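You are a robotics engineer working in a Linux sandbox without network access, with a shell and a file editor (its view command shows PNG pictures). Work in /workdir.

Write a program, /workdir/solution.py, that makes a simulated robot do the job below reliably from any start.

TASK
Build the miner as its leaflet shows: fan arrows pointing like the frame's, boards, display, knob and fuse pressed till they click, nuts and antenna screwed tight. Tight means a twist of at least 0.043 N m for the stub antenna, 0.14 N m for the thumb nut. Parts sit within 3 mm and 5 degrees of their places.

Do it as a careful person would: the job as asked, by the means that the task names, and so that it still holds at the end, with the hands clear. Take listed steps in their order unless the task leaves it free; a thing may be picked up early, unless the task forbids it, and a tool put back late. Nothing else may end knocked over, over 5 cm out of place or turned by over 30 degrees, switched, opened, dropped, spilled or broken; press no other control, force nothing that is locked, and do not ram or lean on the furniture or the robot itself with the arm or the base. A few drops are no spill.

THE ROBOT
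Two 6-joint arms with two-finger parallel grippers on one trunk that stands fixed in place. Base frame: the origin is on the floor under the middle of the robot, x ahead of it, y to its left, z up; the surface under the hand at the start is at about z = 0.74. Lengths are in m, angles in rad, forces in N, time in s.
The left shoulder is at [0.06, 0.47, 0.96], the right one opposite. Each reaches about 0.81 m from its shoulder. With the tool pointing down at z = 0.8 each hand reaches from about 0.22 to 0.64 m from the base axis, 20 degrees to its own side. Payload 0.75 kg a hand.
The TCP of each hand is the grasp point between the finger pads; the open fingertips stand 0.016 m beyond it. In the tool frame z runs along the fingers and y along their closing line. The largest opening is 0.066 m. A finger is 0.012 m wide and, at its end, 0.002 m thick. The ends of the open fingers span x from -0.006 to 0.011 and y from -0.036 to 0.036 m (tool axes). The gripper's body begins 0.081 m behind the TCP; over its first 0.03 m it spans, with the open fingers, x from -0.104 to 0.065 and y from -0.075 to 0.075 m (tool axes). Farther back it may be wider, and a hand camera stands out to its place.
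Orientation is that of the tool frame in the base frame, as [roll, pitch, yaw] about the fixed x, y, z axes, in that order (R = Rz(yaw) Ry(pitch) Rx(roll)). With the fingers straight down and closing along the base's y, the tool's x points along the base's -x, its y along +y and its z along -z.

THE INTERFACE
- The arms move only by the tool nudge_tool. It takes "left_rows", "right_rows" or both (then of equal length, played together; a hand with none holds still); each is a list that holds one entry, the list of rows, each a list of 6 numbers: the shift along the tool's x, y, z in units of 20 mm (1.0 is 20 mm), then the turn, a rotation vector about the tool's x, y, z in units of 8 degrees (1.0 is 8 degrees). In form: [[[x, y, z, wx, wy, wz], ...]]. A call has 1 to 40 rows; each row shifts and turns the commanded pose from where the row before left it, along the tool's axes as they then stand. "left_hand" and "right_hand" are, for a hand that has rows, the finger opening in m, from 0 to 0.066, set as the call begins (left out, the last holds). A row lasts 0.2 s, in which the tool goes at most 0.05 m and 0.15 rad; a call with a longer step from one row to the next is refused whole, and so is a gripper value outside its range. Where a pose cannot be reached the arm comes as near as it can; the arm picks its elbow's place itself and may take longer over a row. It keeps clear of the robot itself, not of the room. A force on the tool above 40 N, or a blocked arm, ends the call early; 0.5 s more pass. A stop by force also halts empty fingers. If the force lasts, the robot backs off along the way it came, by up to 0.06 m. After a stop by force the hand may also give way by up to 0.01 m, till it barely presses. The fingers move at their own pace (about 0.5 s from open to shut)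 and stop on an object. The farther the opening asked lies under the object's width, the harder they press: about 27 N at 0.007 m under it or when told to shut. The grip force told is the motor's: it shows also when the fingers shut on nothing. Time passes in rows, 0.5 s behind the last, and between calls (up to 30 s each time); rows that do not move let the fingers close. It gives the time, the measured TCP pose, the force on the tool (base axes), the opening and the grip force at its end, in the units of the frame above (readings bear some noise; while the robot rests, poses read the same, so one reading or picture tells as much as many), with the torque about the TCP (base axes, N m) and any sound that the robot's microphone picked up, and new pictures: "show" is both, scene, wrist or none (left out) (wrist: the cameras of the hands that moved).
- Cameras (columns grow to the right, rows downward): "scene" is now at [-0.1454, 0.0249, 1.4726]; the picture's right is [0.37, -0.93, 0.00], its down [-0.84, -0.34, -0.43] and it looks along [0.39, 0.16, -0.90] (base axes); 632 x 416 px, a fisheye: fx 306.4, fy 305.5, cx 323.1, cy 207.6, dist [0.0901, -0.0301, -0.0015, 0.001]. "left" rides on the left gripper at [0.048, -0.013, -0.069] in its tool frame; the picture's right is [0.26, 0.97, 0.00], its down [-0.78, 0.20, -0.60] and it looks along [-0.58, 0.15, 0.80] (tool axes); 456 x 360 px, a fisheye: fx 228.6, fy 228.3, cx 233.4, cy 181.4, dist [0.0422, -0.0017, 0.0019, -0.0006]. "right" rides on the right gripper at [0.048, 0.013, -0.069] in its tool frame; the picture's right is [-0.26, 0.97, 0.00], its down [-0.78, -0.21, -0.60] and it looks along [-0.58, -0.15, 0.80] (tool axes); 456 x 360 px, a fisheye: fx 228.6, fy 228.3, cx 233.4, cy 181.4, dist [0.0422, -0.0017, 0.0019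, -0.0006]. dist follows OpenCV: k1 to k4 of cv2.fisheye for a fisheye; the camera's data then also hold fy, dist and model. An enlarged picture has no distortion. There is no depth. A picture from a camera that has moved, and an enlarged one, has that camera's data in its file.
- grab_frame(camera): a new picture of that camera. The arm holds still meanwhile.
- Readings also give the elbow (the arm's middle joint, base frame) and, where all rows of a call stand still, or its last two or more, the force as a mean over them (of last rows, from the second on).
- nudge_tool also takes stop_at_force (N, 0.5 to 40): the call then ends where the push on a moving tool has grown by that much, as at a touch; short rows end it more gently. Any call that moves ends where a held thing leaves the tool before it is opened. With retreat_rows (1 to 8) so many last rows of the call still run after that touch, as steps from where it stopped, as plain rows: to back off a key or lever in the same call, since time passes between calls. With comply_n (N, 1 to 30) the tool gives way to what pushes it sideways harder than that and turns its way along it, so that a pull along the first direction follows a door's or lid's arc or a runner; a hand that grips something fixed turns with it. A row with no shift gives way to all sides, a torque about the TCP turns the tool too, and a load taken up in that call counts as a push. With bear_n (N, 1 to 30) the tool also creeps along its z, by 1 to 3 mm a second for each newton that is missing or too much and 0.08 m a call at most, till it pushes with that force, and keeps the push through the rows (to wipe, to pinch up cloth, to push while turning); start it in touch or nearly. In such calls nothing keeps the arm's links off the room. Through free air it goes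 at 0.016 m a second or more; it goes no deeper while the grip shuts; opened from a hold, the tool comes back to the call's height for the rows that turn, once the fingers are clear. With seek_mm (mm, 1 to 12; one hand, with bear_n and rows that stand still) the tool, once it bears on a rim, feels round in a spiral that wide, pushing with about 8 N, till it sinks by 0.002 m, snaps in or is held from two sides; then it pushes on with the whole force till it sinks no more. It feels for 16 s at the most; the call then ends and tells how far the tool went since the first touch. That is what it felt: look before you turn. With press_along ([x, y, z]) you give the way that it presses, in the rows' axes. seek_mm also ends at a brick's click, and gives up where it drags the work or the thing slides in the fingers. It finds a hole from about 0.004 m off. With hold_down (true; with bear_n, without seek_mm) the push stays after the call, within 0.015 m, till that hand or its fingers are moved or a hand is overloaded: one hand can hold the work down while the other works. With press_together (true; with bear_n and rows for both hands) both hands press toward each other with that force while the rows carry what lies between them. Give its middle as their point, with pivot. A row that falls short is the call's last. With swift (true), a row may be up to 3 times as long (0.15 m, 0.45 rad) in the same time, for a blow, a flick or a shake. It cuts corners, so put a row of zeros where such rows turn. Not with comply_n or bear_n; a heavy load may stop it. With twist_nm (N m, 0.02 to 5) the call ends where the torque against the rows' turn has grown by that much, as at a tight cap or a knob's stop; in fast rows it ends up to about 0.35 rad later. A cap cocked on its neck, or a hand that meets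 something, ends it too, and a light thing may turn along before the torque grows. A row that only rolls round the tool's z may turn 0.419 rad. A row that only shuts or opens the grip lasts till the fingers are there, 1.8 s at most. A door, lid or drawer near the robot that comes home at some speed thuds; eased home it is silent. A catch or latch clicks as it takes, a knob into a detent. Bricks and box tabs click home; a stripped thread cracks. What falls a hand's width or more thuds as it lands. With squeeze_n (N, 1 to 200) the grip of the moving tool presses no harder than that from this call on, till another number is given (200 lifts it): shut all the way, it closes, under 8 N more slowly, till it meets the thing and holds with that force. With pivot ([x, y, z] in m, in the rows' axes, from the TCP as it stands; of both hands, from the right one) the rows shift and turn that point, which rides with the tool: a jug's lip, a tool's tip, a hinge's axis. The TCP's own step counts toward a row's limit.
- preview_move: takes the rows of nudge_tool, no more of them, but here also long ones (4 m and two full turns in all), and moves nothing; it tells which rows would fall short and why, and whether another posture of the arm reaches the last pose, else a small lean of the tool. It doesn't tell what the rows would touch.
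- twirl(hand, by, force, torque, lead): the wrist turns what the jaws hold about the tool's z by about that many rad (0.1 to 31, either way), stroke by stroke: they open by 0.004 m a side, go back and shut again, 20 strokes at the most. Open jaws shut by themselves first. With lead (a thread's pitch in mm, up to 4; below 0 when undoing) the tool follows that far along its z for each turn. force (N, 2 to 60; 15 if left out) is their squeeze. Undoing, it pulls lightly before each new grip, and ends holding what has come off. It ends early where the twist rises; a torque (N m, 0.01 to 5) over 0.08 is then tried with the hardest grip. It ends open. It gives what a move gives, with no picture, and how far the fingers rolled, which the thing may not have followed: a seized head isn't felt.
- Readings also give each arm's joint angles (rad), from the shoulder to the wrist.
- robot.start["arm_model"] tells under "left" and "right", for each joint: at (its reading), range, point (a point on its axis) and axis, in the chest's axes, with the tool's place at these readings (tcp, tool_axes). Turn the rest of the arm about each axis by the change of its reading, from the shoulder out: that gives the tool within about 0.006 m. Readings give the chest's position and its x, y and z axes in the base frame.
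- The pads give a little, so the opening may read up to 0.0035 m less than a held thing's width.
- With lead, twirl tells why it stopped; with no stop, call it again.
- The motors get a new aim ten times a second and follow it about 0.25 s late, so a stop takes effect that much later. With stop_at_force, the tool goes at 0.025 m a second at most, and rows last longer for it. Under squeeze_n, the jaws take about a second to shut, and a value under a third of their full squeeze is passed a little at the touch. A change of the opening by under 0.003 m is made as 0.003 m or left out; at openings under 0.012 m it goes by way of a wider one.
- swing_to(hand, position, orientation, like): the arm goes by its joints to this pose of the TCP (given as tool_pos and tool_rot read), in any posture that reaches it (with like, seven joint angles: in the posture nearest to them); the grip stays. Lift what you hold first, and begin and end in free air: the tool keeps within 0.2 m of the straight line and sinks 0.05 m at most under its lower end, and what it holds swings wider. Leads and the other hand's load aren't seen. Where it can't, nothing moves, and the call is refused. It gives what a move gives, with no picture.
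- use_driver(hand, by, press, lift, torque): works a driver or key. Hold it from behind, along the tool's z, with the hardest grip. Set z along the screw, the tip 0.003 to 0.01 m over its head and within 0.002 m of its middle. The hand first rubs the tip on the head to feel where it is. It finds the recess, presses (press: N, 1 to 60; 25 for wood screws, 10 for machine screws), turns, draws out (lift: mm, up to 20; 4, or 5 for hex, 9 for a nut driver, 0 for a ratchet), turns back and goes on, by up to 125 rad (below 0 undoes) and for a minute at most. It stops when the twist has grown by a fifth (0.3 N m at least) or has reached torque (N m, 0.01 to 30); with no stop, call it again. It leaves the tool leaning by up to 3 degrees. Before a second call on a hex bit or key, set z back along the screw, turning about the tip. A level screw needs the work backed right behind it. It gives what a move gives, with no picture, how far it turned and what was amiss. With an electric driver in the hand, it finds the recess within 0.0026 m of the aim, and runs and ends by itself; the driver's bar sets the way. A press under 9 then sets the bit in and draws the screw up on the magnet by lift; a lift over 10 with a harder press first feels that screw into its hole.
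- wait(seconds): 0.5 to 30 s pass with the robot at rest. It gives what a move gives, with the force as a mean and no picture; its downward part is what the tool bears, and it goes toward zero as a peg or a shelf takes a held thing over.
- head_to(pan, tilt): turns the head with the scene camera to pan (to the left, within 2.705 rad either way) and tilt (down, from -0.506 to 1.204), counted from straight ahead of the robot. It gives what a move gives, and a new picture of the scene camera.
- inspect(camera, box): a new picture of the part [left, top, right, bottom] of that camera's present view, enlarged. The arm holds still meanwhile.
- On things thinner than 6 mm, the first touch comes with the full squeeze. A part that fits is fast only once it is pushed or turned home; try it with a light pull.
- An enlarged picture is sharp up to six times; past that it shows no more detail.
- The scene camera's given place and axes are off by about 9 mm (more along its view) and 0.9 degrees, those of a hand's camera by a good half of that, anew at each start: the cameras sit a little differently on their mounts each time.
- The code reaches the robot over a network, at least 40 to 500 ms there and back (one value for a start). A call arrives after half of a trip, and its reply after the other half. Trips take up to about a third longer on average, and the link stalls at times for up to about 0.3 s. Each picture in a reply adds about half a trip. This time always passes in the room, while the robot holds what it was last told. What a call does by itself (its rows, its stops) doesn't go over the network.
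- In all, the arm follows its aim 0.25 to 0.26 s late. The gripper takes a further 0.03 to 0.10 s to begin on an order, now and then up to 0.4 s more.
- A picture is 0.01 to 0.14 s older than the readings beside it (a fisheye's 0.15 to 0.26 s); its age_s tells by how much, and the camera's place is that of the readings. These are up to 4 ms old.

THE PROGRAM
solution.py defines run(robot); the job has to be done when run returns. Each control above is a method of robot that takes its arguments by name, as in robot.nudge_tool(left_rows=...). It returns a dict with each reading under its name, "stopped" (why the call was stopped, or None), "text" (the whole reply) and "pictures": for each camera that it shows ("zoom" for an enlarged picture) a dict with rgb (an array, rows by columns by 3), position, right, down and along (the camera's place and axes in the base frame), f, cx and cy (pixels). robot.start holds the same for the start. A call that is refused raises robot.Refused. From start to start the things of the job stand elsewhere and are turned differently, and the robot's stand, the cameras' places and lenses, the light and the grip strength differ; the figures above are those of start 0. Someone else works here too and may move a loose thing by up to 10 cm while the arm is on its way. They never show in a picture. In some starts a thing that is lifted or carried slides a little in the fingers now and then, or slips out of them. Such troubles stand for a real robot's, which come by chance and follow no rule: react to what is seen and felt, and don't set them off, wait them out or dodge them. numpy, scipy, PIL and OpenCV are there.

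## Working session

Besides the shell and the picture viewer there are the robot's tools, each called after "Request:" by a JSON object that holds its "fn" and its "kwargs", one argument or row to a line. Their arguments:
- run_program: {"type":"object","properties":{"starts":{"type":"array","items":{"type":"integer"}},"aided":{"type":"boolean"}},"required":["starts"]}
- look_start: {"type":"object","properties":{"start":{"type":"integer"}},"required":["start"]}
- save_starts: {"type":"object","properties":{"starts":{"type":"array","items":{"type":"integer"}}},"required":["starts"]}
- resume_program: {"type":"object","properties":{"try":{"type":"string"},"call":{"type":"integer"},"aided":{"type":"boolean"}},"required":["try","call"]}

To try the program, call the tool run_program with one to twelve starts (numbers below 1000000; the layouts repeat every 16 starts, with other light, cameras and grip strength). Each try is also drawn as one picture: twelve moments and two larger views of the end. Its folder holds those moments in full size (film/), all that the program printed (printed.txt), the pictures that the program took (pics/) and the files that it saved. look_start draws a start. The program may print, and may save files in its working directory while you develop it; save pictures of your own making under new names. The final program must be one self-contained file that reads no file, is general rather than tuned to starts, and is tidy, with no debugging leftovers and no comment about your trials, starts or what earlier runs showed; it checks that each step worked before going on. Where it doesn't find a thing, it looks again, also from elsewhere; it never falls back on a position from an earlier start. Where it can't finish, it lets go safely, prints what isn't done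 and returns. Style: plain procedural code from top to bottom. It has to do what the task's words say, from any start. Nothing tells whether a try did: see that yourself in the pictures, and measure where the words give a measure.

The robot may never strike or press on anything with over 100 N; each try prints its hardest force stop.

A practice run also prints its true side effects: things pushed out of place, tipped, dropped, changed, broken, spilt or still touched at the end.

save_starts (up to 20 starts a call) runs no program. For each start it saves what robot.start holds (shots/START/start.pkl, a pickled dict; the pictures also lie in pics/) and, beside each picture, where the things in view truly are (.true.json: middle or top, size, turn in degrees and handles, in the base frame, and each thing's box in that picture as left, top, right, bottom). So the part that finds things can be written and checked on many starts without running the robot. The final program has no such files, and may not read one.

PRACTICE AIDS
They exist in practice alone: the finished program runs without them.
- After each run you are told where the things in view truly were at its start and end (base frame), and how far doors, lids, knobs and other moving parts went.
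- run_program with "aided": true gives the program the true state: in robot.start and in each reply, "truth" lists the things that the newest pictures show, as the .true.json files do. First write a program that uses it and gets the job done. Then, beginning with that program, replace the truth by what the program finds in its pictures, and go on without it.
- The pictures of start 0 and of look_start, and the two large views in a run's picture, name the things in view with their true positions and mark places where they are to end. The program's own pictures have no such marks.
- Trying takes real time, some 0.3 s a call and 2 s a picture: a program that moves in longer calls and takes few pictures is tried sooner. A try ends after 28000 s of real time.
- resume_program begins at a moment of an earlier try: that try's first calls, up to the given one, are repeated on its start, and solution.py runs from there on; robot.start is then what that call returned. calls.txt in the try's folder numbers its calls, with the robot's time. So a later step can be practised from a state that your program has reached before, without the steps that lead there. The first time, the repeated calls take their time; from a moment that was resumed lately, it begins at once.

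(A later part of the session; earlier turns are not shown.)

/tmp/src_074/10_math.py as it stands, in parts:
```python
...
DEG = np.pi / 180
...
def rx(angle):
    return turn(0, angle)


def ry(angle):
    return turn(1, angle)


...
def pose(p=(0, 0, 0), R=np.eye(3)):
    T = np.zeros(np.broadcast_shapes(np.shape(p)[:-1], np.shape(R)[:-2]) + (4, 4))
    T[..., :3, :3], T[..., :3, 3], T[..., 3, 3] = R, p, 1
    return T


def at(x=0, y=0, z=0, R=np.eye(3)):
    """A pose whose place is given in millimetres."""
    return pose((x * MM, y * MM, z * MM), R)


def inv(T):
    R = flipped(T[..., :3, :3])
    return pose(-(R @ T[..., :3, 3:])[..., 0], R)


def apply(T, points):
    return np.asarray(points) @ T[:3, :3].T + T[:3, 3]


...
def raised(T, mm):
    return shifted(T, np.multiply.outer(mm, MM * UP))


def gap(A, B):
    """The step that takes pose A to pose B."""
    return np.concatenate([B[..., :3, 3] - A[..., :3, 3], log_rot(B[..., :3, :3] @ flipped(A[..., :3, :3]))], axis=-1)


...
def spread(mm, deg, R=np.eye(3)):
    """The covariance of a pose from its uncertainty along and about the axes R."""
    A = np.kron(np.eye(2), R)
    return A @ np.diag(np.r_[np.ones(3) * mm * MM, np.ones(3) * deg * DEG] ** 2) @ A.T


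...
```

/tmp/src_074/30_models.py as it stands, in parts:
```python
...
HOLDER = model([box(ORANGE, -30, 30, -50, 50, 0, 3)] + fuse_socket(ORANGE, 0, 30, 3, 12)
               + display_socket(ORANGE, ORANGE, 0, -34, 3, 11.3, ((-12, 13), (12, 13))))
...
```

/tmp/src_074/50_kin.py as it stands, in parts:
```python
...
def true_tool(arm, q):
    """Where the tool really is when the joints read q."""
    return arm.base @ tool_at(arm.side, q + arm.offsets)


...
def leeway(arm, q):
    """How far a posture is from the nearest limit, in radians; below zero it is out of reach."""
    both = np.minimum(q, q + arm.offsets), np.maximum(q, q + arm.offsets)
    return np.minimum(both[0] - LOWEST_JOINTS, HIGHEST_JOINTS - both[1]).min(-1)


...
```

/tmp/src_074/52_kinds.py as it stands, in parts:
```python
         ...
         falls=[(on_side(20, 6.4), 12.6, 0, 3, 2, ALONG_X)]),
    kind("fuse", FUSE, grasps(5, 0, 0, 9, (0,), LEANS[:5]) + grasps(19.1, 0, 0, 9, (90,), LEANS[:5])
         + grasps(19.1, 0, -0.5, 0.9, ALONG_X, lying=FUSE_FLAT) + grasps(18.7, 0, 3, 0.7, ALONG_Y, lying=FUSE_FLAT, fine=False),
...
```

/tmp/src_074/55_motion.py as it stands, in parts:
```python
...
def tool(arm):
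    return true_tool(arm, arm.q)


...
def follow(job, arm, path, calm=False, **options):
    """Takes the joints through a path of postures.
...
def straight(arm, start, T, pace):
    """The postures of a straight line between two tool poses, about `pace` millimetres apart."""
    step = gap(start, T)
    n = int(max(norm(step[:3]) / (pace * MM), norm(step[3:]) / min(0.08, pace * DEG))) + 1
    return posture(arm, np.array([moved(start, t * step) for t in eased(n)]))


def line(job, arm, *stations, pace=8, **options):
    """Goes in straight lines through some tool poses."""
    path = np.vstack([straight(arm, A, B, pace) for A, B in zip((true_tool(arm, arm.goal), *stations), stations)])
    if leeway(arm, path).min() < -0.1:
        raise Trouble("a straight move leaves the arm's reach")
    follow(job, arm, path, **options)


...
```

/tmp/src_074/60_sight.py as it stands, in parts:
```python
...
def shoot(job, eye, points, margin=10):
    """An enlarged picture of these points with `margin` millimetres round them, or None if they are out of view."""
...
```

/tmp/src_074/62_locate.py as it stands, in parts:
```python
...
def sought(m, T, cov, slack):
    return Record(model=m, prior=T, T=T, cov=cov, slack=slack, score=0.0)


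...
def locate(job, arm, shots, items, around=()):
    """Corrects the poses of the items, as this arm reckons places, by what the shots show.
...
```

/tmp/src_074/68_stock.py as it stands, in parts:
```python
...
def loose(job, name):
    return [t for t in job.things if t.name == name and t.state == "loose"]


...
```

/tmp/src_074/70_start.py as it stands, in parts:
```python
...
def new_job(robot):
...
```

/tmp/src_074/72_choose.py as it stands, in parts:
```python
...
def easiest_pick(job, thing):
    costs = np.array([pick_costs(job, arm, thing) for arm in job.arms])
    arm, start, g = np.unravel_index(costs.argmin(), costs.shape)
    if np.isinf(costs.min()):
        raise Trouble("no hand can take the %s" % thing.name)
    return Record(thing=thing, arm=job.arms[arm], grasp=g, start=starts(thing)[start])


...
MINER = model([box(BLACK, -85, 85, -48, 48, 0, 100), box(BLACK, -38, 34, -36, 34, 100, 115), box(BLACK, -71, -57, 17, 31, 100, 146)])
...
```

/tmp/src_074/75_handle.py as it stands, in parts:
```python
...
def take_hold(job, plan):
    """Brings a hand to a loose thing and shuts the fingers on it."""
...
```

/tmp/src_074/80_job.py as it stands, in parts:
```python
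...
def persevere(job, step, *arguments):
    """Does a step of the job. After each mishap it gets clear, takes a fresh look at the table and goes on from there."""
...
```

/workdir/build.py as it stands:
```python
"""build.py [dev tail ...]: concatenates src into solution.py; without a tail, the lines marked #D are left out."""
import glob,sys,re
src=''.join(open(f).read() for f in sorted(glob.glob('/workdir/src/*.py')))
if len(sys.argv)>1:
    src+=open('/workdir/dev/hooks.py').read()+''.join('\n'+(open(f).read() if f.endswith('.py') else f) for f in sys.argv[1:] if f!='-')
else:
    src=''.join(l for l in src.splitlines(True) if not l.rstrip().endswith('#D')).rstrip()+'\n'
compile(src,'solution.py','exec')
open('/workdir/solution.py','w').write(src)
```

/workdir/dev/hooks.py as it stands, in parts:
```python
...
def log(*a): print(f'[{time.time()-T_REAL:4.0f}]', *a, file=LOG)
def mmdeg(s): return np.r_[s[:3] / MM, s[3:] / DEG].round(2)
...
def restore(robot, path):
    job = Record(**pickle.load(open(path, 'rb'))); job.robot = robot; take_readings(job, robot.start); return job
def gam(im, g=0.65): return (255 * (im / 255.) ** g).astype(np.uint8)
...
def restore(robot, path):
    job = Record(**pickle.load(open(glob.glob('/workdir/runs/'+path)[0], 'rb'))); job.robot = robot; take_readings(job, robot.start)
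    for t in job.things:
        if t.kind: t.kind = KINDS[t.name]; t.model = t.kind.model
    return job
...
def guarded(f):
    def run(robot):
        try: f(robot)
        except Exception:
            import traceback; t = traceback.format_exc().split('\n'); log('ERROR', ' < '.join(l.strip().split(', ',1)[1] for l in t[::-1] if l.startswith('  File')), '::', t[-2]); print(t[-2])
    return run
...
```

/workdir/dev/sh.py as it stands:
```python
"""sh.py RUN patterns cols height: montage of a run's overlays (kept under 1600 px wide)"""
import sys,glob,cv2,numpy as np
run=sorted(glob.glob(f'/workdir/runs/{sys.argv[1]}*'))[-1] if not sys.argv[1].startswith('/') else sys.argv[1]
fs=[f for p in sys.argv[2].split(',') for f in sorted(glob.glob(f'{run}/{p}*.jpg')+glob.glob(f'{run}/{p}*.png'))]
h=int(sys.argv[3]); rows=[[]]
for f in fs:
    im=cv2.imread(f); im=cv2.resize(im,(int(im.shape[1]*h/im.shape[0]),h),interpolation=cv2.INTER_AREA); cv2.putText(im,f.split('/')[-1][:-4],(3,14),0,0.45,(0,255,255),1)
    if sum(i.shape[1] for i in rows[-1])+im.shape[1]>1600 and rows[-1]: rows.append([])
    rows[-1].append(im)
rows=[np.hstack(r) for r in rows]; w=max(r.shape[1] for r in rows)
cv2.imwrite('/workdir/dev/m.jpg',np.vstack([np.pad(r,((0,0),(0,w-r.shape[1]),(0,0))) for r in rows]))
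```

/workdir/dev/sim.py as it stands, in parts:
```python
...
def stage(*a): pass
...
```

View /workdir/dev/m.jpg

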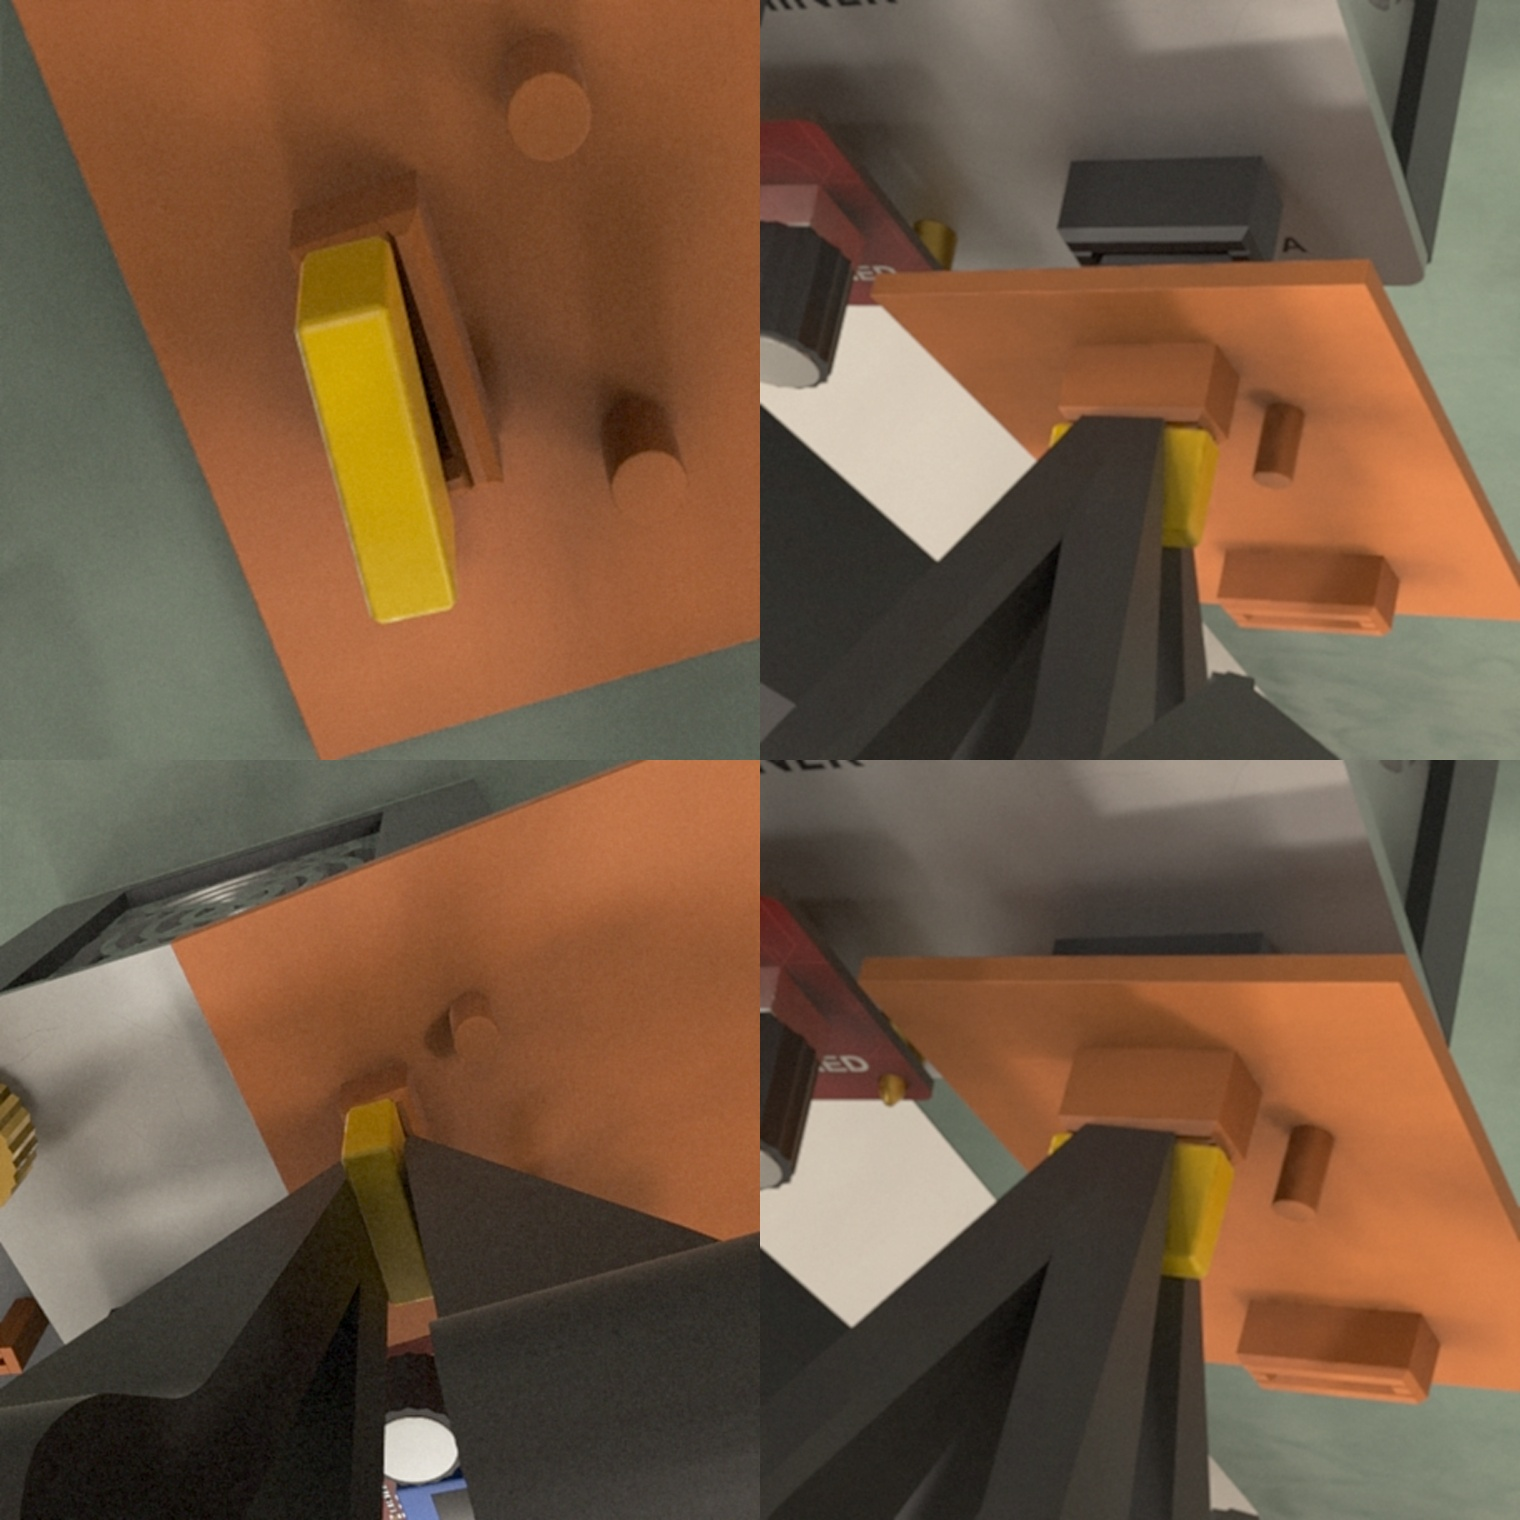

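```bash
cd /workdir
cat > dev/t_jam.py <<'EOF'

def snap_all(job, name, point, arm):
    ims = [shoot(job, eye, point, 60) for eye in (job.head, arm.eye)]
    NPIC[0] += 1; cv2.imwrite(f'x{NPIC[0]:03d}_{name}.jpg', np.hstack([cv2.resize(gam(s.rgb), (500, 500)) for s in ims if s])[..., ::-1])

def run(robot):
    job = new_job(robot)
    persevere(job, get_ready)
    fuse = loose(job, 'fuse')[0]
    plan = easiest_pick(job, fuse)
    take_hold(job, plan); job.fuse_arm = plan.arm
    stage(job, 'gripped')
    snap_all(job, 'gripped', fuse.T[:3, 3], plan.arm)
run = guarded(run)
EOF
python3 build.py dev/t_jam.py
```

```text
(no output)
```

Request:
{"fn": "run_program", "kwargs": {
  "starts": [124],
  "aided": true
}}

```text
start 124: the program ran to its end; ended at 237 s after 89 calls; force stops 0; side effects: none; picture: runs/075_start124/film.png
truly, at the start (base frame, m): miner frame middle [0.533, 0.154, 0.786], turned 178.0 degrees; case fan middle [0.367, 0.487, 0.77], turned 79.0 degrees; case fan middle [0.473, 0.401, 0.77], turned -98.0 degrees; fan guard middle [0.487, 0.285, 0.78], turned -90.0 degrees; fan guard middle [0.515, 0.285, 0.78], turned -90.0 degrees; copper bus bar middle [0.55, 0.016, 0.744], turned -123.0 degrees; copper bus bar middle [0.452, -0.25, 0.744], turned 61.0 degrees; side panel middle [0.543, 0.285, 0.784], turned -90.0 degrees; side panel middle [0.571, 0.285, 0.784], turned -90.0 degrees; top deck middle [0.477, -0.047, 0.758], turned -151.0 degrees; hash board middle [0.265, 0.138, 0.78], turned -102.0 degrees; hash board middle [0.3, 0.131, 0.78], turned -102.0 degrees; hash board middle [0.335, 0.123, 0.78], turned -102.0 degrees; thumb nut middle [0.421, 0.087, 0.746], turned -90.0 degrees; thumb nut middle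 [0.449, -0.351, 0.746], turned -104.0 degrees; control board middle [0.561, -0.173, 0.751], turned -175.0 degrees
truly, at the end (base frame, m): miner frame middle [0.533, 0.154, 0.786], turned 178.0 degrees; case fan middle [0.367, 0.487, 0.77], turned 79.0 degrees; case fan middle [0.473, 0.401, 0.77], turned -98.0 degrees; fan guard middle [0.487, 0.285, 0.78], turned -90.0 degrees; fan guard middle [0.515, 0.285, 0.78], turned -90.0 degrees; copper bus bar middle [0.55, 0.016, 0.744], turned -123.0 degrees; copper bus bar middle [0.452, -0.25, 0.744], turned 61.0 degrees; side panel middle [0.543, 0.285, 0.784], turned -90.0 degrees; side panel middle [0.571, 0.285, 0.784], turned -90.0 degrees; top deck middle [0.477, -0.047, 0.758], turned -151.0 degrees; hash board middle [0.265, 0.138, 0.78], turned -102.0 degrees; hash board middle [0.3, 0.131, 0.78], turned -102.0 degrees; hash board middle [0.335, 0.123, 0.78], turned -102.0 degrees; thumb nut middle [0.421, 0.087, 0.746], turned -90.0 degrees; thumb nut middle [0.449, -0.351, 0.746], turned -104.0 degrees; control board middle [0.561, -0.173, 0.751], turned -175.0 degrees
<run_path>.Trouble: the fingers missed the fuse
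```

```bash
cd /workdir && tail -12 runs/075_start124/log.txt | cut -c1-220; grep -B8 -A3 "gripped fuse" runs/074_start124/log.txt | cut -c1-200 | head -30; tail -3 runs/075_start124/calls.txt; ls runs/075_start124/cp*; python3 dev/sh.py 075_start124 'o02[6-9],o03' 400
```

```text
[  97]    seen antenna [ 650.75 -243.91  740.02] -3 0 [0.87 0.87 0.86 1.   1.  ]
[  97]    seen knob [ 560.13 -438.31  740.  ] 4 0 [0.82 0.78 0.86 1.   1.  ]
[  97]    seen knob [ 631.72 -174.15  740.01] 2 0 [0.38 0.31 0.47 1.   0.67]
[  97]   survey lacking [] scenery 3 strange 0 blind 77
[  98] checkpoint 0078_ready call 78
[ 102]     locate 0 [ 0.76  0.84 -0.95  3.5   0.55 -2.01] r:0.65/208/w1.0
[ 102]     locate 0 [ 0.   -0.01 -0.09  0.18  0.04 -0.07] r:0.66/207/w1.0
[ 103]     arrive 0 0.2 1.6
[ 104]     arrive 1 -0.1 0.5
[ 104]     descend 0 -0.7 0.6
[ 105]   gripped fuse 7.6 of 5.0 27.7 [ 0.5   0.06  0.77 -0.09  0.05 -0.35]
[ 106] ERROR line 2189, in shut_on < line 2220, in take_hold < line 2872, in run < line 2849, in run :: <run_path>.Trouble: the fingers missed the fuse
[1736]   FITTED antenna [-0.03 -0.12  0.59  0.02 -0.15  0.65] 0.84
[1736] checkpoint 1069_antenna call 1069
[1736] PLAN fit_part fuse right {'grasp': np.int64(0)} cost 0.0 [ 0.39 -0.32] []
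[1739]     locate 0 [-0.14  0.1  -0.31 -0.58  0.64 -2.09] r:0.74/201/w1.0
[1739]     locate 0 [-0.    0.   -0.02 -0.03  0.03 -0.07] r:0.74/201/w1.0
[1741]     arrive 0 -0.2 1.8
[1741]     arrive 1 0.0 0.7
[1742]     descend 0 0.0 0.9
[1743]   gripped fuse 4.4 of 5.0 28.1 [-0.92 -0.03 -0.01  0.03  0.1   0.02]
[1755]   watch [0.37 0.81 0.46] 0.21999999999977993 3.043072680351516
[1764] checkpoint 1083_hover call 1083
[1767]     locate 0 [-0.4  -0.78  0.16  0.04  0.72 -0.31] l:0.27/191/w1.0 s:0.00/0/w1.0 r:0.49/87/w1.0
87 232.8 s nudge_tool
88 234.5 s nudge_tool
89 236.6 s nudge_tool
runs/075_start124/cp_0078_ready.pkl
```

View /workdir/dev/m.jpg

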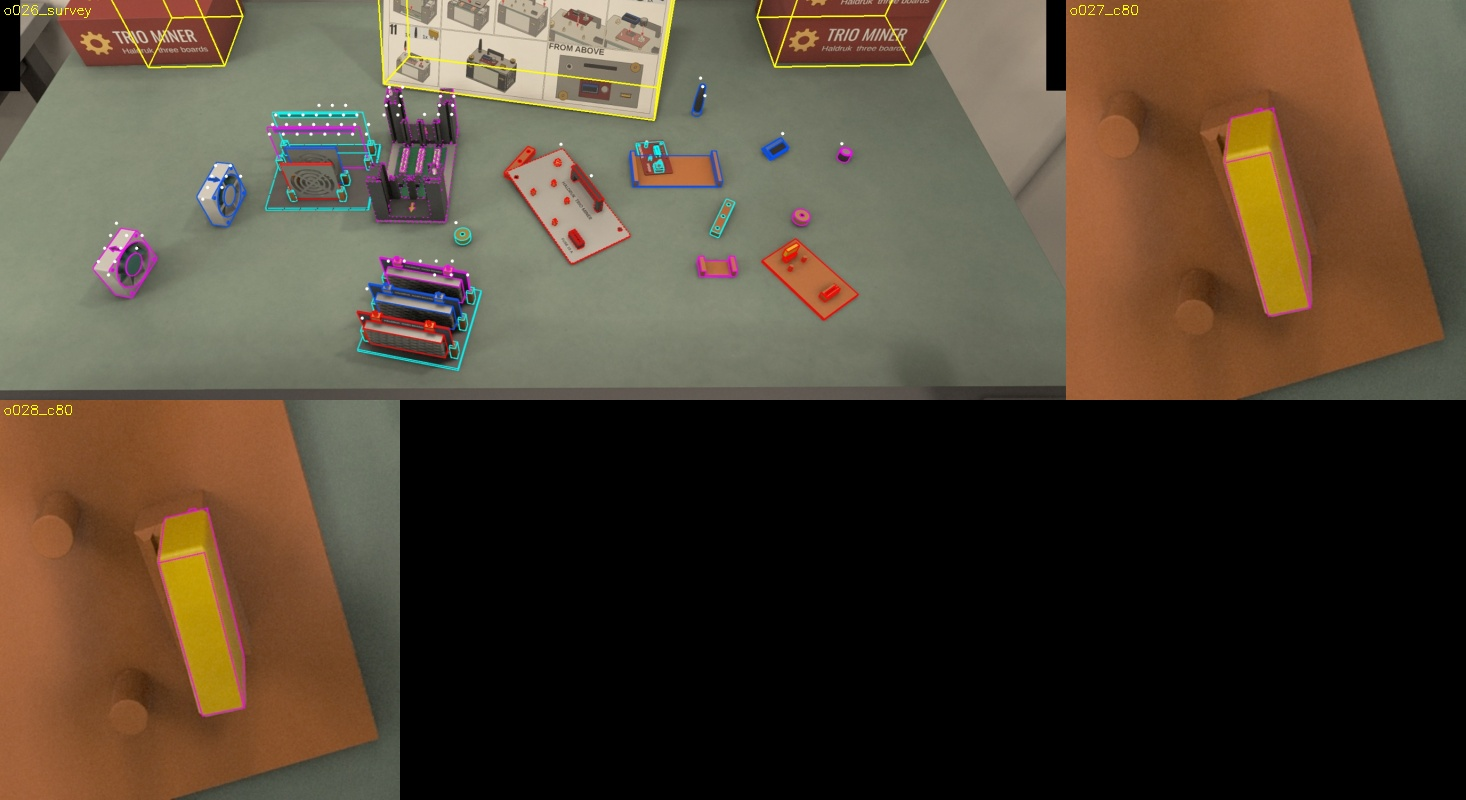

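```bash
cd /workdir && sed -i 's/grasps(5, 0, 0, 9, (0,), LEANS\[:5\]) + grasps(19.1, 0, 0, 9, (90,), LEANS\[:5\])/grasps(5, 0, 0, 10.5, (0,), LEANS[:5]) + grasps(19.1, 0, 0, 10.5, (90,), LEANS[:5])/' src/52_kinds.py && cat > dev/t_jam.py <<'EOF'

def snap_all(job, name, point, arm):
    ims = [shoot(job, eye, point, 60) for eye in (job.head, arm.eye)]
    NPIC[0] += 1; cv2.imwrite(f'x{NPIC[0]:03d}_{name}.jpg', np.hstack([cv2.resize(gam(s.rgb), (500, 500)) for s in ims if s])[..., ::-1])

def run(robot):
    job = restore(robot, '075_start124/cp_0078*')
    fuse, holder = loose(job, 'fuse')[0], loose(job, 'holder')[0]
    log('fuse in holder', mmdeg(gap(pose(), inv(holder.T) @ fuse.T)))
    plan = easiest_pick(job, fuse); arm = plan.arm
    take_hold(job, plan)
    stage(job, 'gripped')
    H = pose(fuse.T[:3, 3], holder.T[:3, :3]); T0 = true_tool(arm, arm.goal)
    def go(name, up, roll):
        line(job, arm, raised(H @ at(R=rx(roll * DEG)) @ inv(H) @ T0, up), pace=2, calm=True)
        log(name, up, roll, mmdeg(gap(T0, tool(arm))), arm.force, arm.opening)
        snap_all(job, name, fuse.T[:3, 3], arm)
    go('a', 3, -12); go('b', 6, -25); go('c', 10, -40); go('d', 25, -10)
run = guarded(run)
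EOF
python3 build.py dev/t_jam.py
```

```text
(no output)
```

Request:
{"fn": "resume_program", "kwargs": {
  "try": "075_start124",
  "call": 78
}}

```text
start 124: the program ran to its end; ended at 230 s after 15 calls; force stops 0; side effects: mn stand is still touched; mn fuse is still touched; picture: runs/076_start124/film.png
truly, at the start (base frame, m): miner frame middle [0.533, 0.154, 0.786], turned 178.0 degrees; case fan middle [0.367, 0.487, 0.77], turned 79.0 degrees; case fan middle [0.473, 0.401, 0.77], turned -98.0 degrees; fan guard middle [0.487, 0.285, 0.78], turned -90.0 degrees; fan guard middle [0.515, 0.285, 0.78], turned -90.0 degrees; copper bus bar middle [0.55, 0.016, 0.744], turned -123.0 degrees; copper bus bar middle [0.452, -0.25, 0.744], turned 61.0 degrees; side panel middle [0.543, 0.285, 0.784], turned -90.0 degrees; side panel middle [0.571, 0.285, 0.784], turned -90.0 degrees; top deck middle [0.477, -0.047, 0.758], turned -151.0 degrees; hash board middle [0.265, 0.138, 0.78], turned -102.0 degrees; hash board middle [0.3, 0.131, 0.78], turned -102.0 degrees; hash board middle [0.335, 0.123, 0.78], turned -102.0 degrees; thumb nut middle [0.421, 0.087, 0.746], turned -90.0 degrees; thumb nut middle [0.449, -0.351, 0.746], turned -104.0 degrees; control board middle [0.561, -0.173, 0.751], turned -175.0 degrees
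truly, at the end (base frame, m): miner frame middle [0.533, 0.154, 0.786], turned 178.0 degrees; case fan middle [0.367, 0.487, 0.77], turned 79.0 degrees; case fan middle [0.473, 0.401, 0.77], turned -98.0 degrees; fan guard middle [0.487, 0.285, 0.78], turned -90.0 degrees; fan guard middle [0.515, 0.285, 0.78], turned -90.0 degrees; copper bus bar middle [0.55, 0.016, 0.744], turned -123.0 degrees; copper bus bar middle [0.452, -0.25, 0.744], turned 61.0 degrees; side panel middle [0.543, 0.285, 0.784], turned -90.0 degrees; side panel middle [0.571, 0.285, 0.784], turned -90.0 degrees; top deck middle [0.477, -0.047, 0.758], turned -151.0 degrees; hash board middle [0.265, 0.138, 0.78], turned -102.0 degrees; hash board middle [0.3, 0.131, 0.78], turned -102.0 degrees; hash board middle [0.335, 0.123, 0.78], turned -102.0 degrees; thumb nut middle [0.421, 0.087, 0.746], turned -90.0 degrees; thumb nut middle [0.449, -0.351, 0.746], turned -104.0 degrees; control board middle [0.561, -0.173, 0.751], turned -175.0 degrees
<run_path>.Trouble: a straight move leaves the arm's reach
```

```bash
cd /workdir && tail -12 runs/076_start124/log.txt | cut -c1-220; python3 dev/sh.py 076_start124 'x0' 380
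```

```text
[  45] fuse in holder [  0.27 -35.71   5.81  -0.02  -0.1   -3.15]
[  47]     locate 0 [-1.19 -0.35 -1.39  0.38  6.15 -2.44] r:0.71/207/w1.0
[  47]     locate 0 [-0.01 -0.04 -0.14  0.03  0.29 -0.08] r:0.71/205/w1.0
[  48]     arrive 0 -0.1 1.8
[  49]     arrive 1 0.1 0.7
[  49]     descend 0 0.4 1.0
[  50]   gripped fuse 4.8 of 5.0 28.1 [ 0.62 -0.79 -0.28  0.05 -0.07 -0.04]
[  50] checkpoint 0087_gripped call 87
[  51] a 3 -12 [ -3.7   -2.01   3.88   6.7  -10.14  -0.08] [0.9 1.  0.2] 4.199999999999999
[  54] b 6 -25 [ -6.53  -5.54   6.28  14.2  -21.28   0.07] [0.3 0.4 0.7] 4.199999999999999
[  55] ERROR line 877, in line < line 2876, in go < line 2879, in run < line 2849, in run :: <run_path>.Trouble: a straight move leaves the arm's reach
```

View /workdir/dev/m.jpg

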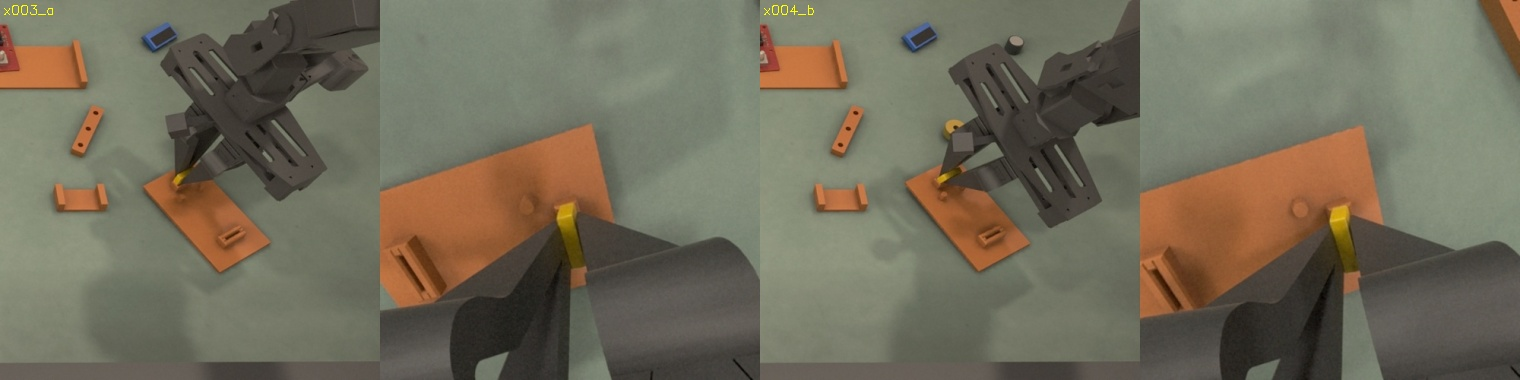

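```bash
cd /workdir && python3 - <<'EOF'
s=open('dev/t_jam.py').read()
s=s.replace("go('a', 3, -12); go('b', 6, -25); go('c', 10, -40); go('d', 25, -10)","go('a', 1, -12); go('b', 3, -25); go('c', 12, -25); go('d', 30, -20); go('e', 1, 0); go('f', 2, 20); go('g', 30, 10)")
open('dev/t_jam.py','w').write(s)
EOF
python3 build.py dev/t_jam.py
```

```text
(no output)
```

Request:
{"fn": "resume_program", "kwargs": {
  "try": "075_start124",
  "call": 78
}}

```text
start 124: the program ran to its end; ended at 226 s after 12 calls; force stops 0; side effects: mn fuse is still touched; picture: runs/077_start124/film.png
truly, at the start (base frame, m): miner frame middle [0.533, 0.154, 0.786], turned 178.0 degrees; case fan middle [0.367, 0.487, 0.77], turned 79.0 degrees; case fan middle [0.473, 0.401, 0.77], turned -98.0 degrees; fan guard middle [0.487, 0.285, 0.78], turned -90.0 degrees; fan guard middle [0.515, 0.285, 0.78], turned -90.0 degrees; copper bus bar middle [0.55, 0.016, 0.744], turned -123.0 degrees; copper bus bar middle [0.452, -0.25, 0.744], turned 61.0 degrees; side panel middle [0.543, 0.285, 0.784], turned -90.0 degrees; side panel middle [0.571, 0.285, 0.784], turned -90.0 degrees; top deck middle [0.477, -0.047, 0.758], turned -151.0 degrees; hash board middle [0.265, 0.138, 0.78], turned -102.0 degrees; hash board middle [0.3, 0.131, 0.78], turned -102.0 degrees; hash board middle [0.335, 0.123, 0.78], turned -102.0 degrees; thumb nut middle [0.421, 0.087, 0.746], turned -90.0 degrees; thumb nut middle [0.449, -0.351, 0.746], turned -104.0 degrees; control board middle [0.561, -0.173, 0.751], turned -175.0 degrees
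truly, at the end (base frame, m): miner frame middle [0.533, 0.154, 0.786], turned 178.0 degrees; case fan middle [0.367, 0.487, 0.77], turned 79.0 degrees; case fan middle [0.473, 0.401, 0.77], turned -98.0 degrees; fan guard middle [0.487, 0.285, 0.78], turned -90.0 degrees; fan guard middle [0.515, 0.285, 0.78], turned -90.0 degrees; copper bus bar middle [0.55, 0.016, 0.744], turned -123.0 degrees; copper bus bar middle [0.452, -0.25, 0.744], turned 61.0 degrees; side panel middle [0.543, 0.285, 0.784], turned -90.0 degrees; side panel middle [0.571, 0.285, 0.784], turned -90.0 degrees; top deck middle [0.477, -0.047, 0.758], turned -151.0 degrees; hash board middle [0.265, 0.138, 0.78], turned -102.0 degrees; hash board middle [0.3, 0.131, 0.78], turned -102.0 degrees; hash board middle [0.335, 0.123, 0.78], turned -102.0 degrees; thumb nut middle [0.421, 0.087, 0.746], turned -90.0 degrees; control board middle [0.561, -0.173, 0.751], turned -175.0 degrees; display module middle [0.575, -0.346, 0.744], turned -55.0 degrees
<run_path>.Trouble: a straight move leaves the arm's reach
```

```bash
cd /workdir && tail -8 runs/077_start124/log.txt | cut -c1-220; python3 dev/sh.py 077_start124 'x0' 380
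```

```text
[   2]     locate 0 [ 0.03 -0.02 -0.11  0.18 -0.03 -0.07] r:0.65/207/w1.0
[   3]     arrive 0 0.2 1.3
[   4]     arrive 1 0.0 0.1
[   4]     descend 0 -0.3 0.3
[   5]   gripped fuse 6.0 of 5.0 28.1 [ 0.05 -0.17  0.29  0.32  0.17 -0.16]
[   5] checkpoint 0087_gripped call 87
[   7] a 1 -12 [ -2.83  -3.22   2.34   6.85 -10.13   0.04] [1.1 0.6 0. ] 4.199999999999999
[   8] ERROR line 877, in line < line 2876, in go < line 2879, in run < line 2849, in run :: <run_path>.Trouble: a straight move leaves the arm's reach
```

View /workdir/dev/m.jpg

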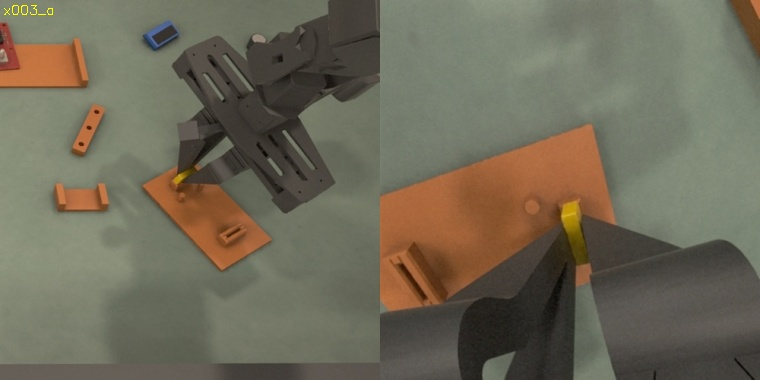

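```bash
cd /workdir && python3 - <<'EOF'
s=open('dev/t_jam.py').read()
a=s.index("    def go(")
s=s[:a]+'''    log('q', arm.q)
    def go(up, roll, pitch=0):
        T = raised(H @ at(R=rx(roll * DEG) @ ry(pitch * DEG)) @ inv(H) @ T0, up)
        follow(job, arm, straight(arm, true_tool(arm, arm.goal), T, 2), calm=True)
        part = sought(HOLDER, holder.T, spread((4, 4, 15), (15, 6, 4)), 25)
        shots = [shoot(job, eye, apply(holder.T, HOLDER.outline), 25) for eye in (job.head, arm.eye)]
        for slack in (25, 6):
            part.slack = slack; locate(job, arm, [s for s in shots if s], [part])
        log('GO', up, roll, pitch, 'leeway', leeway(arm, arm.q).round(2), 'holder', mmdeg(gap(pose(), inv(holder.T) @ part.T)), round(part.score, 2), arm.force, arm.opening)
    go(8, 0); go(3, -15); go(8, -20); go(14, -22); go(25, -22); go(25, 0); go(0, 0); go(0, 20); go(10, 10)
run = guarded(run)
'''
open('dev/t_jam.py','w').write(s)
EOF
python3 build.py dev/t_jam.py
```

```text
(no output)
```

Request:
{"fn": "resume_program", "kwargs": {
  "try": "075_start124",
  "call": 78
}}

```text
start 124: the program ran to its end; ended at 267 s after 36 calls; force stops 0; side effects: mn fuse is still touched; picture: runs/078_start124/film.png
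truly, at the start (base frame, m): miner frame middle [0.533, 0.154, 0.786], turned 178.0 degrees; case fan middle [0.367, 0.487, 0.77], turned 79.0 degrees; case fan middle [0.473, 0.401, 0.77], turned -98.0 degrees; fan guard middle [0.487, 0.285, 0.78], turned -90.0 degrees; fan guard middle [0.515, 0.285, 0.78], turned -90.0 degrees; copper bus bar middle [0.55, 0.016, 0.744], turned -123.0 degrees; copper bus bar middle [0.452, -0.25, 0.744], turned 61.0 degrees; side panel middle [0.543, 0.285, 0.784], turned -90.0 degrees; side panel middle [0.571, 0.285, 0.784], turned -90.0 degrees; top deck middle [0.477, -0.047, 0.758], turned -151.0 degrees; hash board middle [0.265, 0.138, 0.78], turned -102.0 degrees; hash board middle [0.3, 0.131, 0.78], turned -102.0 degrees; hash board middle [0.335, 0.123, 0.78], turned -102.0 degrees; thumb nut middle [0.421, 0.087, 0.746], turned -90.0 degrees; thumb nut middle [0.449, -0.351, 0.746], turned -104.0 degrees; control board middle [0.561, -0.173, 0.751], turned -175.0 degrees
truly, at the end (base frame, m): miner frame middle [0.533, 0.154, 0.786], turned 178.0 degrees; case fan middle [0.367, 0.487, 0.77], turned 79.0 degrees; case fan middle [0.473, 0.401, 0.77], turned -98.0 degrees; fan guard middle [0.487, 0.285, 0.78], turned -90.0 degrees; fan guard middle [0.515, 0.285, 0.78], turned -90.0 degrees; copper bus bar middle [0.55, 0.016, 0.744], turned -123.0 degrees; copper bus bar middle [0.452, -0.25, 0.744], turned 61.0 degrees; side panel middle [0.543, 0.285, 0.784], turned -90.0 degrees; side panel middle [0.571, 0.285, 0.784], turned -90.0 degrees; top deck middle [0.477, -0.047, 0.758], turned -151.0 degrees; hash board middle [0.265, 0.138, 0.78], turned -102.0 degrees; hash board middle [0.3, 0.131, 0.78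], turned -102.0 degrees; hash board middle [0.335, 0.123, 0.78], turned -102.0 degrees; thumb nut middle [0.421, 0.087, 0.746], turned -90.0 degrees; control board middle [0.561, -0.173, 0.751], turned -175.0 degrees; display module middle [0.575, -0.346, 0.744], turned -55.0 degrees
```

```bash
cd /workdir && grep -E "GO|gripped|ERROR| q " runs/078_start124/log.txt | cut -c1-220; python3 dev/sh.py 078_start124 'o004,o008,o010,o012,o014,o018,o020' 260
```

```text
[   5]   gripped fuse 4.8 of 5.0 28.1 [ 0.86  0.24 -0.35 -0.3   0.04  0.03]
[   5] checkpoint 0087_gripped call 87
[   5] q [0.37 0.48 1.97 0.09 0.8  1.43]
[   8] GO 8 0 0 leeway 0.56 holder [ 1.1   0.06 10.11  4.14  0.39 -2.04] 0.69 [ 2.5  0.2 -1.1] 4.199999999999999
[  11] GO 3 -15 0 leeway 0.18 holder [ 2.42 -1.04  3.57 -2.49  0.1  -4.13] 0.66 [2.  0.7 0.3] 4.199999999999999
[  14] GO 8 -20 0 leeway 0.08 holder [ 3.58 -1.53  6.64 -5.46  1.35 -4.9 ] 0.67 [ 0.8 -0.4  1. ] 4.199999999999999
[  17] GO 14 -22 0 leeway 0.06 holder [ 2.77 -1.88  9.5  -8.32  1.93 -5.72] 0.66 [ 2.5  0.6 -0.4] 4.199999999999999
[  20] GO 25 -22 0 leeway 0.09 holder [ 3.08 -0.82 19.41 -9.61  1.69 -5.45] 0.6 [ 0.9 -0.3 -0.7] 4.199999999999999
[  23] GO 25 0 0 leeway 0.61 holder [ 1.81  2.76 30.8  12.12  2.1  -5.1 ] 0.62 [ 0.2 -1.2 -0.4] 4.199999999999999
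[  27] GO 0 0 0 leeway 0.55 holder [ 2.25 -1.03  8.44  8.68  1.74 -4.79] 0.65 [-1.6 -0.2  5.9] 4.199999999999999
[  30] GO 0 20 0 leeway 0.51 holder [ 1.23 -5.05 20.59 23.74 -0.49 -4.58] 0.64 [-1.   0.9  8.6] 4.199999999999999
[  33] GO 10 10 0 leeway 0.63 holder [ 3.27 -1.24 18.31 13.43  1.   -3.7 ] 0.63 [ 0.7  0.6 -1.1] 4.199999999999999
```

View /workdir/dev/m.jpg

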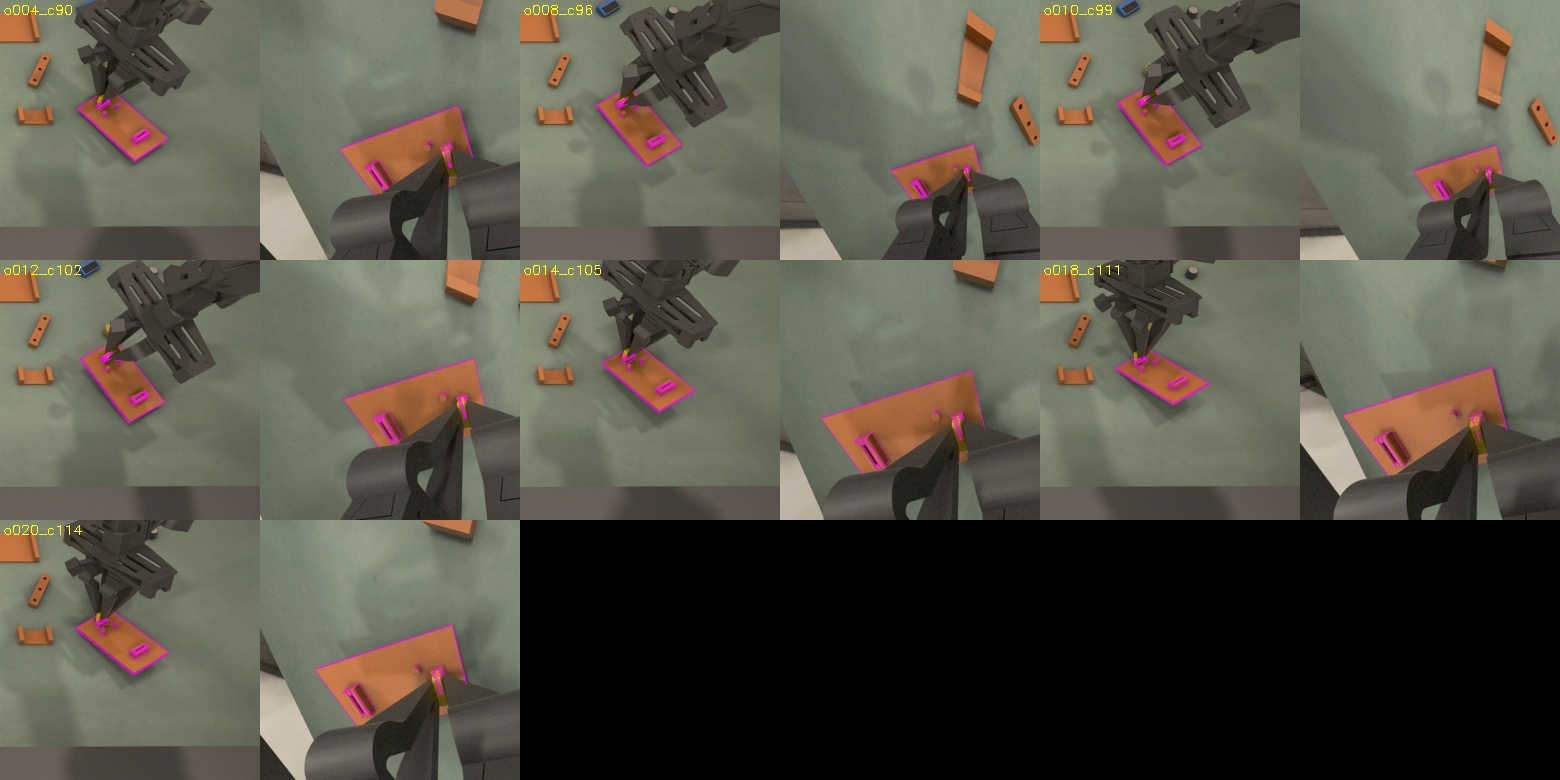

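```bash
cd /workdir && python3 - <<'EOF'
s=open('dev/t_jam.py').read()
s=s.replace("plan = easiest_pick(job, fuse); arm = plan.arm","job.arms[1].failed['fuse', 0] = 9\n    for g in range(5): job.arms[1].failed['fuse', g] = 9\n    plan = easiest_pick(job, fuse); arm = plan.arm; log('GO grasp', plan.grasp)")
s=s.replace("        T = raised(H @ at(R=rx(roll * DEG) @ ry(pitch * DEG)) @ inv(H) @ T0, up)","        P = H @ at(8 * np.sign(pitch), 0, 6)\n        T = raised(P @ at(R=rx(roll * DEG) @ ry(pitch * DEG)) @ inv(P) @ T0, up)")
a=s.index("    go(8, 0)")
s=s[:a]+'''    go(-10, 0, 0); go(-10, 0, 20); go(-10, 0, 36); go(-6, 0, 0); go(-8, 0, -20); go(-8, 0, -36); go(0, 0, 0); go(20, 0, 0)
run = guarded(run)
'''
open('dev/t_jam.py','w').write(s)
EOF
python3 build.py dev/t_jam.py
```

```text
(no output)
```

Request:
{"fn": "resume_program", "kwargs": {
  "try": "075_start124",
  "call": 78
}}

```text
start 124: the program ran to its end; ended at 272 s after 35 calls; force stops 0; side effects: mn stand is still touched; mn fuse is still touched; picture: runs/079_start124/film.png
truly, at the start (base frame, m): miner frame middle [0.533, 0.154, 0.786], turned 178.0 degrees; case fan middle [0.367, 0.487, 0.77], turned 79.0 degrees; case fan middle [0.473, 0.401, 0.77], turned -98.0 degrees; fan guard middle [0.487, 0.285, 0.78], turned -90.0 degrees; fan guard middle [0.515, 0.285, 0.78], turned -90.0 degrees; copper bus bar middle [0.55, 0.016, 0.744], turned -123.0 degrees; copper bus bar middle [0.452, -0.25, 0.744], turned 61.0 degrees; side panel middle [0.543, 0.285, 0.784], turned -90.0 degrees; side panel middle [0.571, 0.285, 0.784], turned -90.0 degrees; top deck middle [0.477, -0.047, 0.758], turned -151.0 degrees; hash board middle [0.265, 0.138, 0.78],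 turned -102.0 degrees; hash board middle [0.3, 0.131, 0.78], turned -102.0 degrees; hash board middle [0.335, 0.123, 0.78], turned -102.0 degrees; thumb nut middle [0.421, 0.087, 0.746], turned -90.0 degrees; thumb nut middle [0.449, -0.351, 0.746], turned -104.0 degrees; control board middle [0.561, -0.173, 0.751], turned -175.0 degrees
truly, at the end (base frame, m): miner frame middle [0.533, 0.154, 0.786], turned 178.0 degrees; case fan middle [0.367, 0.487, 0.77], turned 79.0 degrees; case fan middle [0.473, 0.401, 0.77], turned -98.0 degrees; fan guard middle [0.487, 0.285, 0.78], turned -90.0 degrees; fan guard middle [0.515, 0.285, 0.78], turned -90.0 degrees; copper bus bar middle [0.55, 0.016, 0.744], turned -123.0 degrees; copper bus bar middle [0.452, -0.25, 0.744], turned 61.0 degrees; side panel middle [0.543, 0.285, 0.784], turned -90.0 degrees; side panel middle [0.571, 0.285, 0.784], turned -90.0 degrees; top deck middle [0.477, -0.047, 0.758], turned -151.0 degrees; hash board middle [0.265, 0.138, 0.78], turned -102.0 degrees; hash board middle [0.3, 0.131, 0.78], turned -102.0 degrees; hash board middle [0.335, 0.123, 0.78], turned -102.0 degrees; thumb nut middle [0.421, 0.087, 0.746], turned -90.0 degrees; control board middle [0.561, -0.173, 0.751], turned -175.0 degrees; display module middle [0.575, -0.346, 0.744], turned -55.0 degrees
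```

```bash
cd /workdir && grep -E "GO|gripped|ERROR| q " runs/079_start124/log.txt | cut -c1-220; python3 dev/sh.py 079_start124 'o004,o008,o010,o014,o016,o018' 260
```

```text
[   0] GO grasp 5
[   6]   gripped fuse 18.0 of 19.1 27.8 [-0.13  1.51  0.6  -0.04 -0.02 -0.27]
[   6] checkpoint 0089_gripped call 89
[   6] q [ 0.42  0.43  2.05  0.    0.66 -0.04]
[  10] GO -10 0 0 leeway 0.39 holder [ 1.9  -3.63  0.92  0.05 -0.34 -1.86] 0.55 [-3.  -1.  12.1] 18.0
[  15] GO -10 0 20 leeway 0.45 holder [ 2.11 -5.21  5.03  0.09  9.19 -2.37] 0.57 [-1.6  0.2 12.2] 20.0
[  19] GO -10 0 36 leeway 0.64 holder [ 0.96 -5.24  7.14  0.64 24.4  -2.34] 0.51 [-1.8 -1.5 16.5] 21.6
[  24] GO -6 0 0 leeway 0.4 holder [ 4.88  1.6   5.91  1.34 -2.49 -3.1 ] 0.52 [-1.9 -1.1  0.5] 18.4
[  29] GO -8 0 -20 leeway 0.59 holder [  4.25  -1.6    9.13  -0.87 -14.54  -5.  ] 0.53 [-1.5  0.4  7.2] 18.4
[  33] GO -8 0 -36 leeway 0.57 holder [  2.9   -4.18  15.71  -1.78 -27.98  -6.77] 0.58 [-1.7 -1.3 12.7] 18.599999999999998
[  38] GO 0 0 0 leeway 0.41 holder [ 3.03 -1.77 10.7  -1.89  3.23 -6.47] 0.55 [ 1.   0.3 -1.8] 18.4
[  42] GO 20 0 0 leeway 0.47 holder [ 3.16 -5.48 30.76 -2.02  3.5  -6.27] 0.51 [ 0.5 -0.2 -1. ] 18.4
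```

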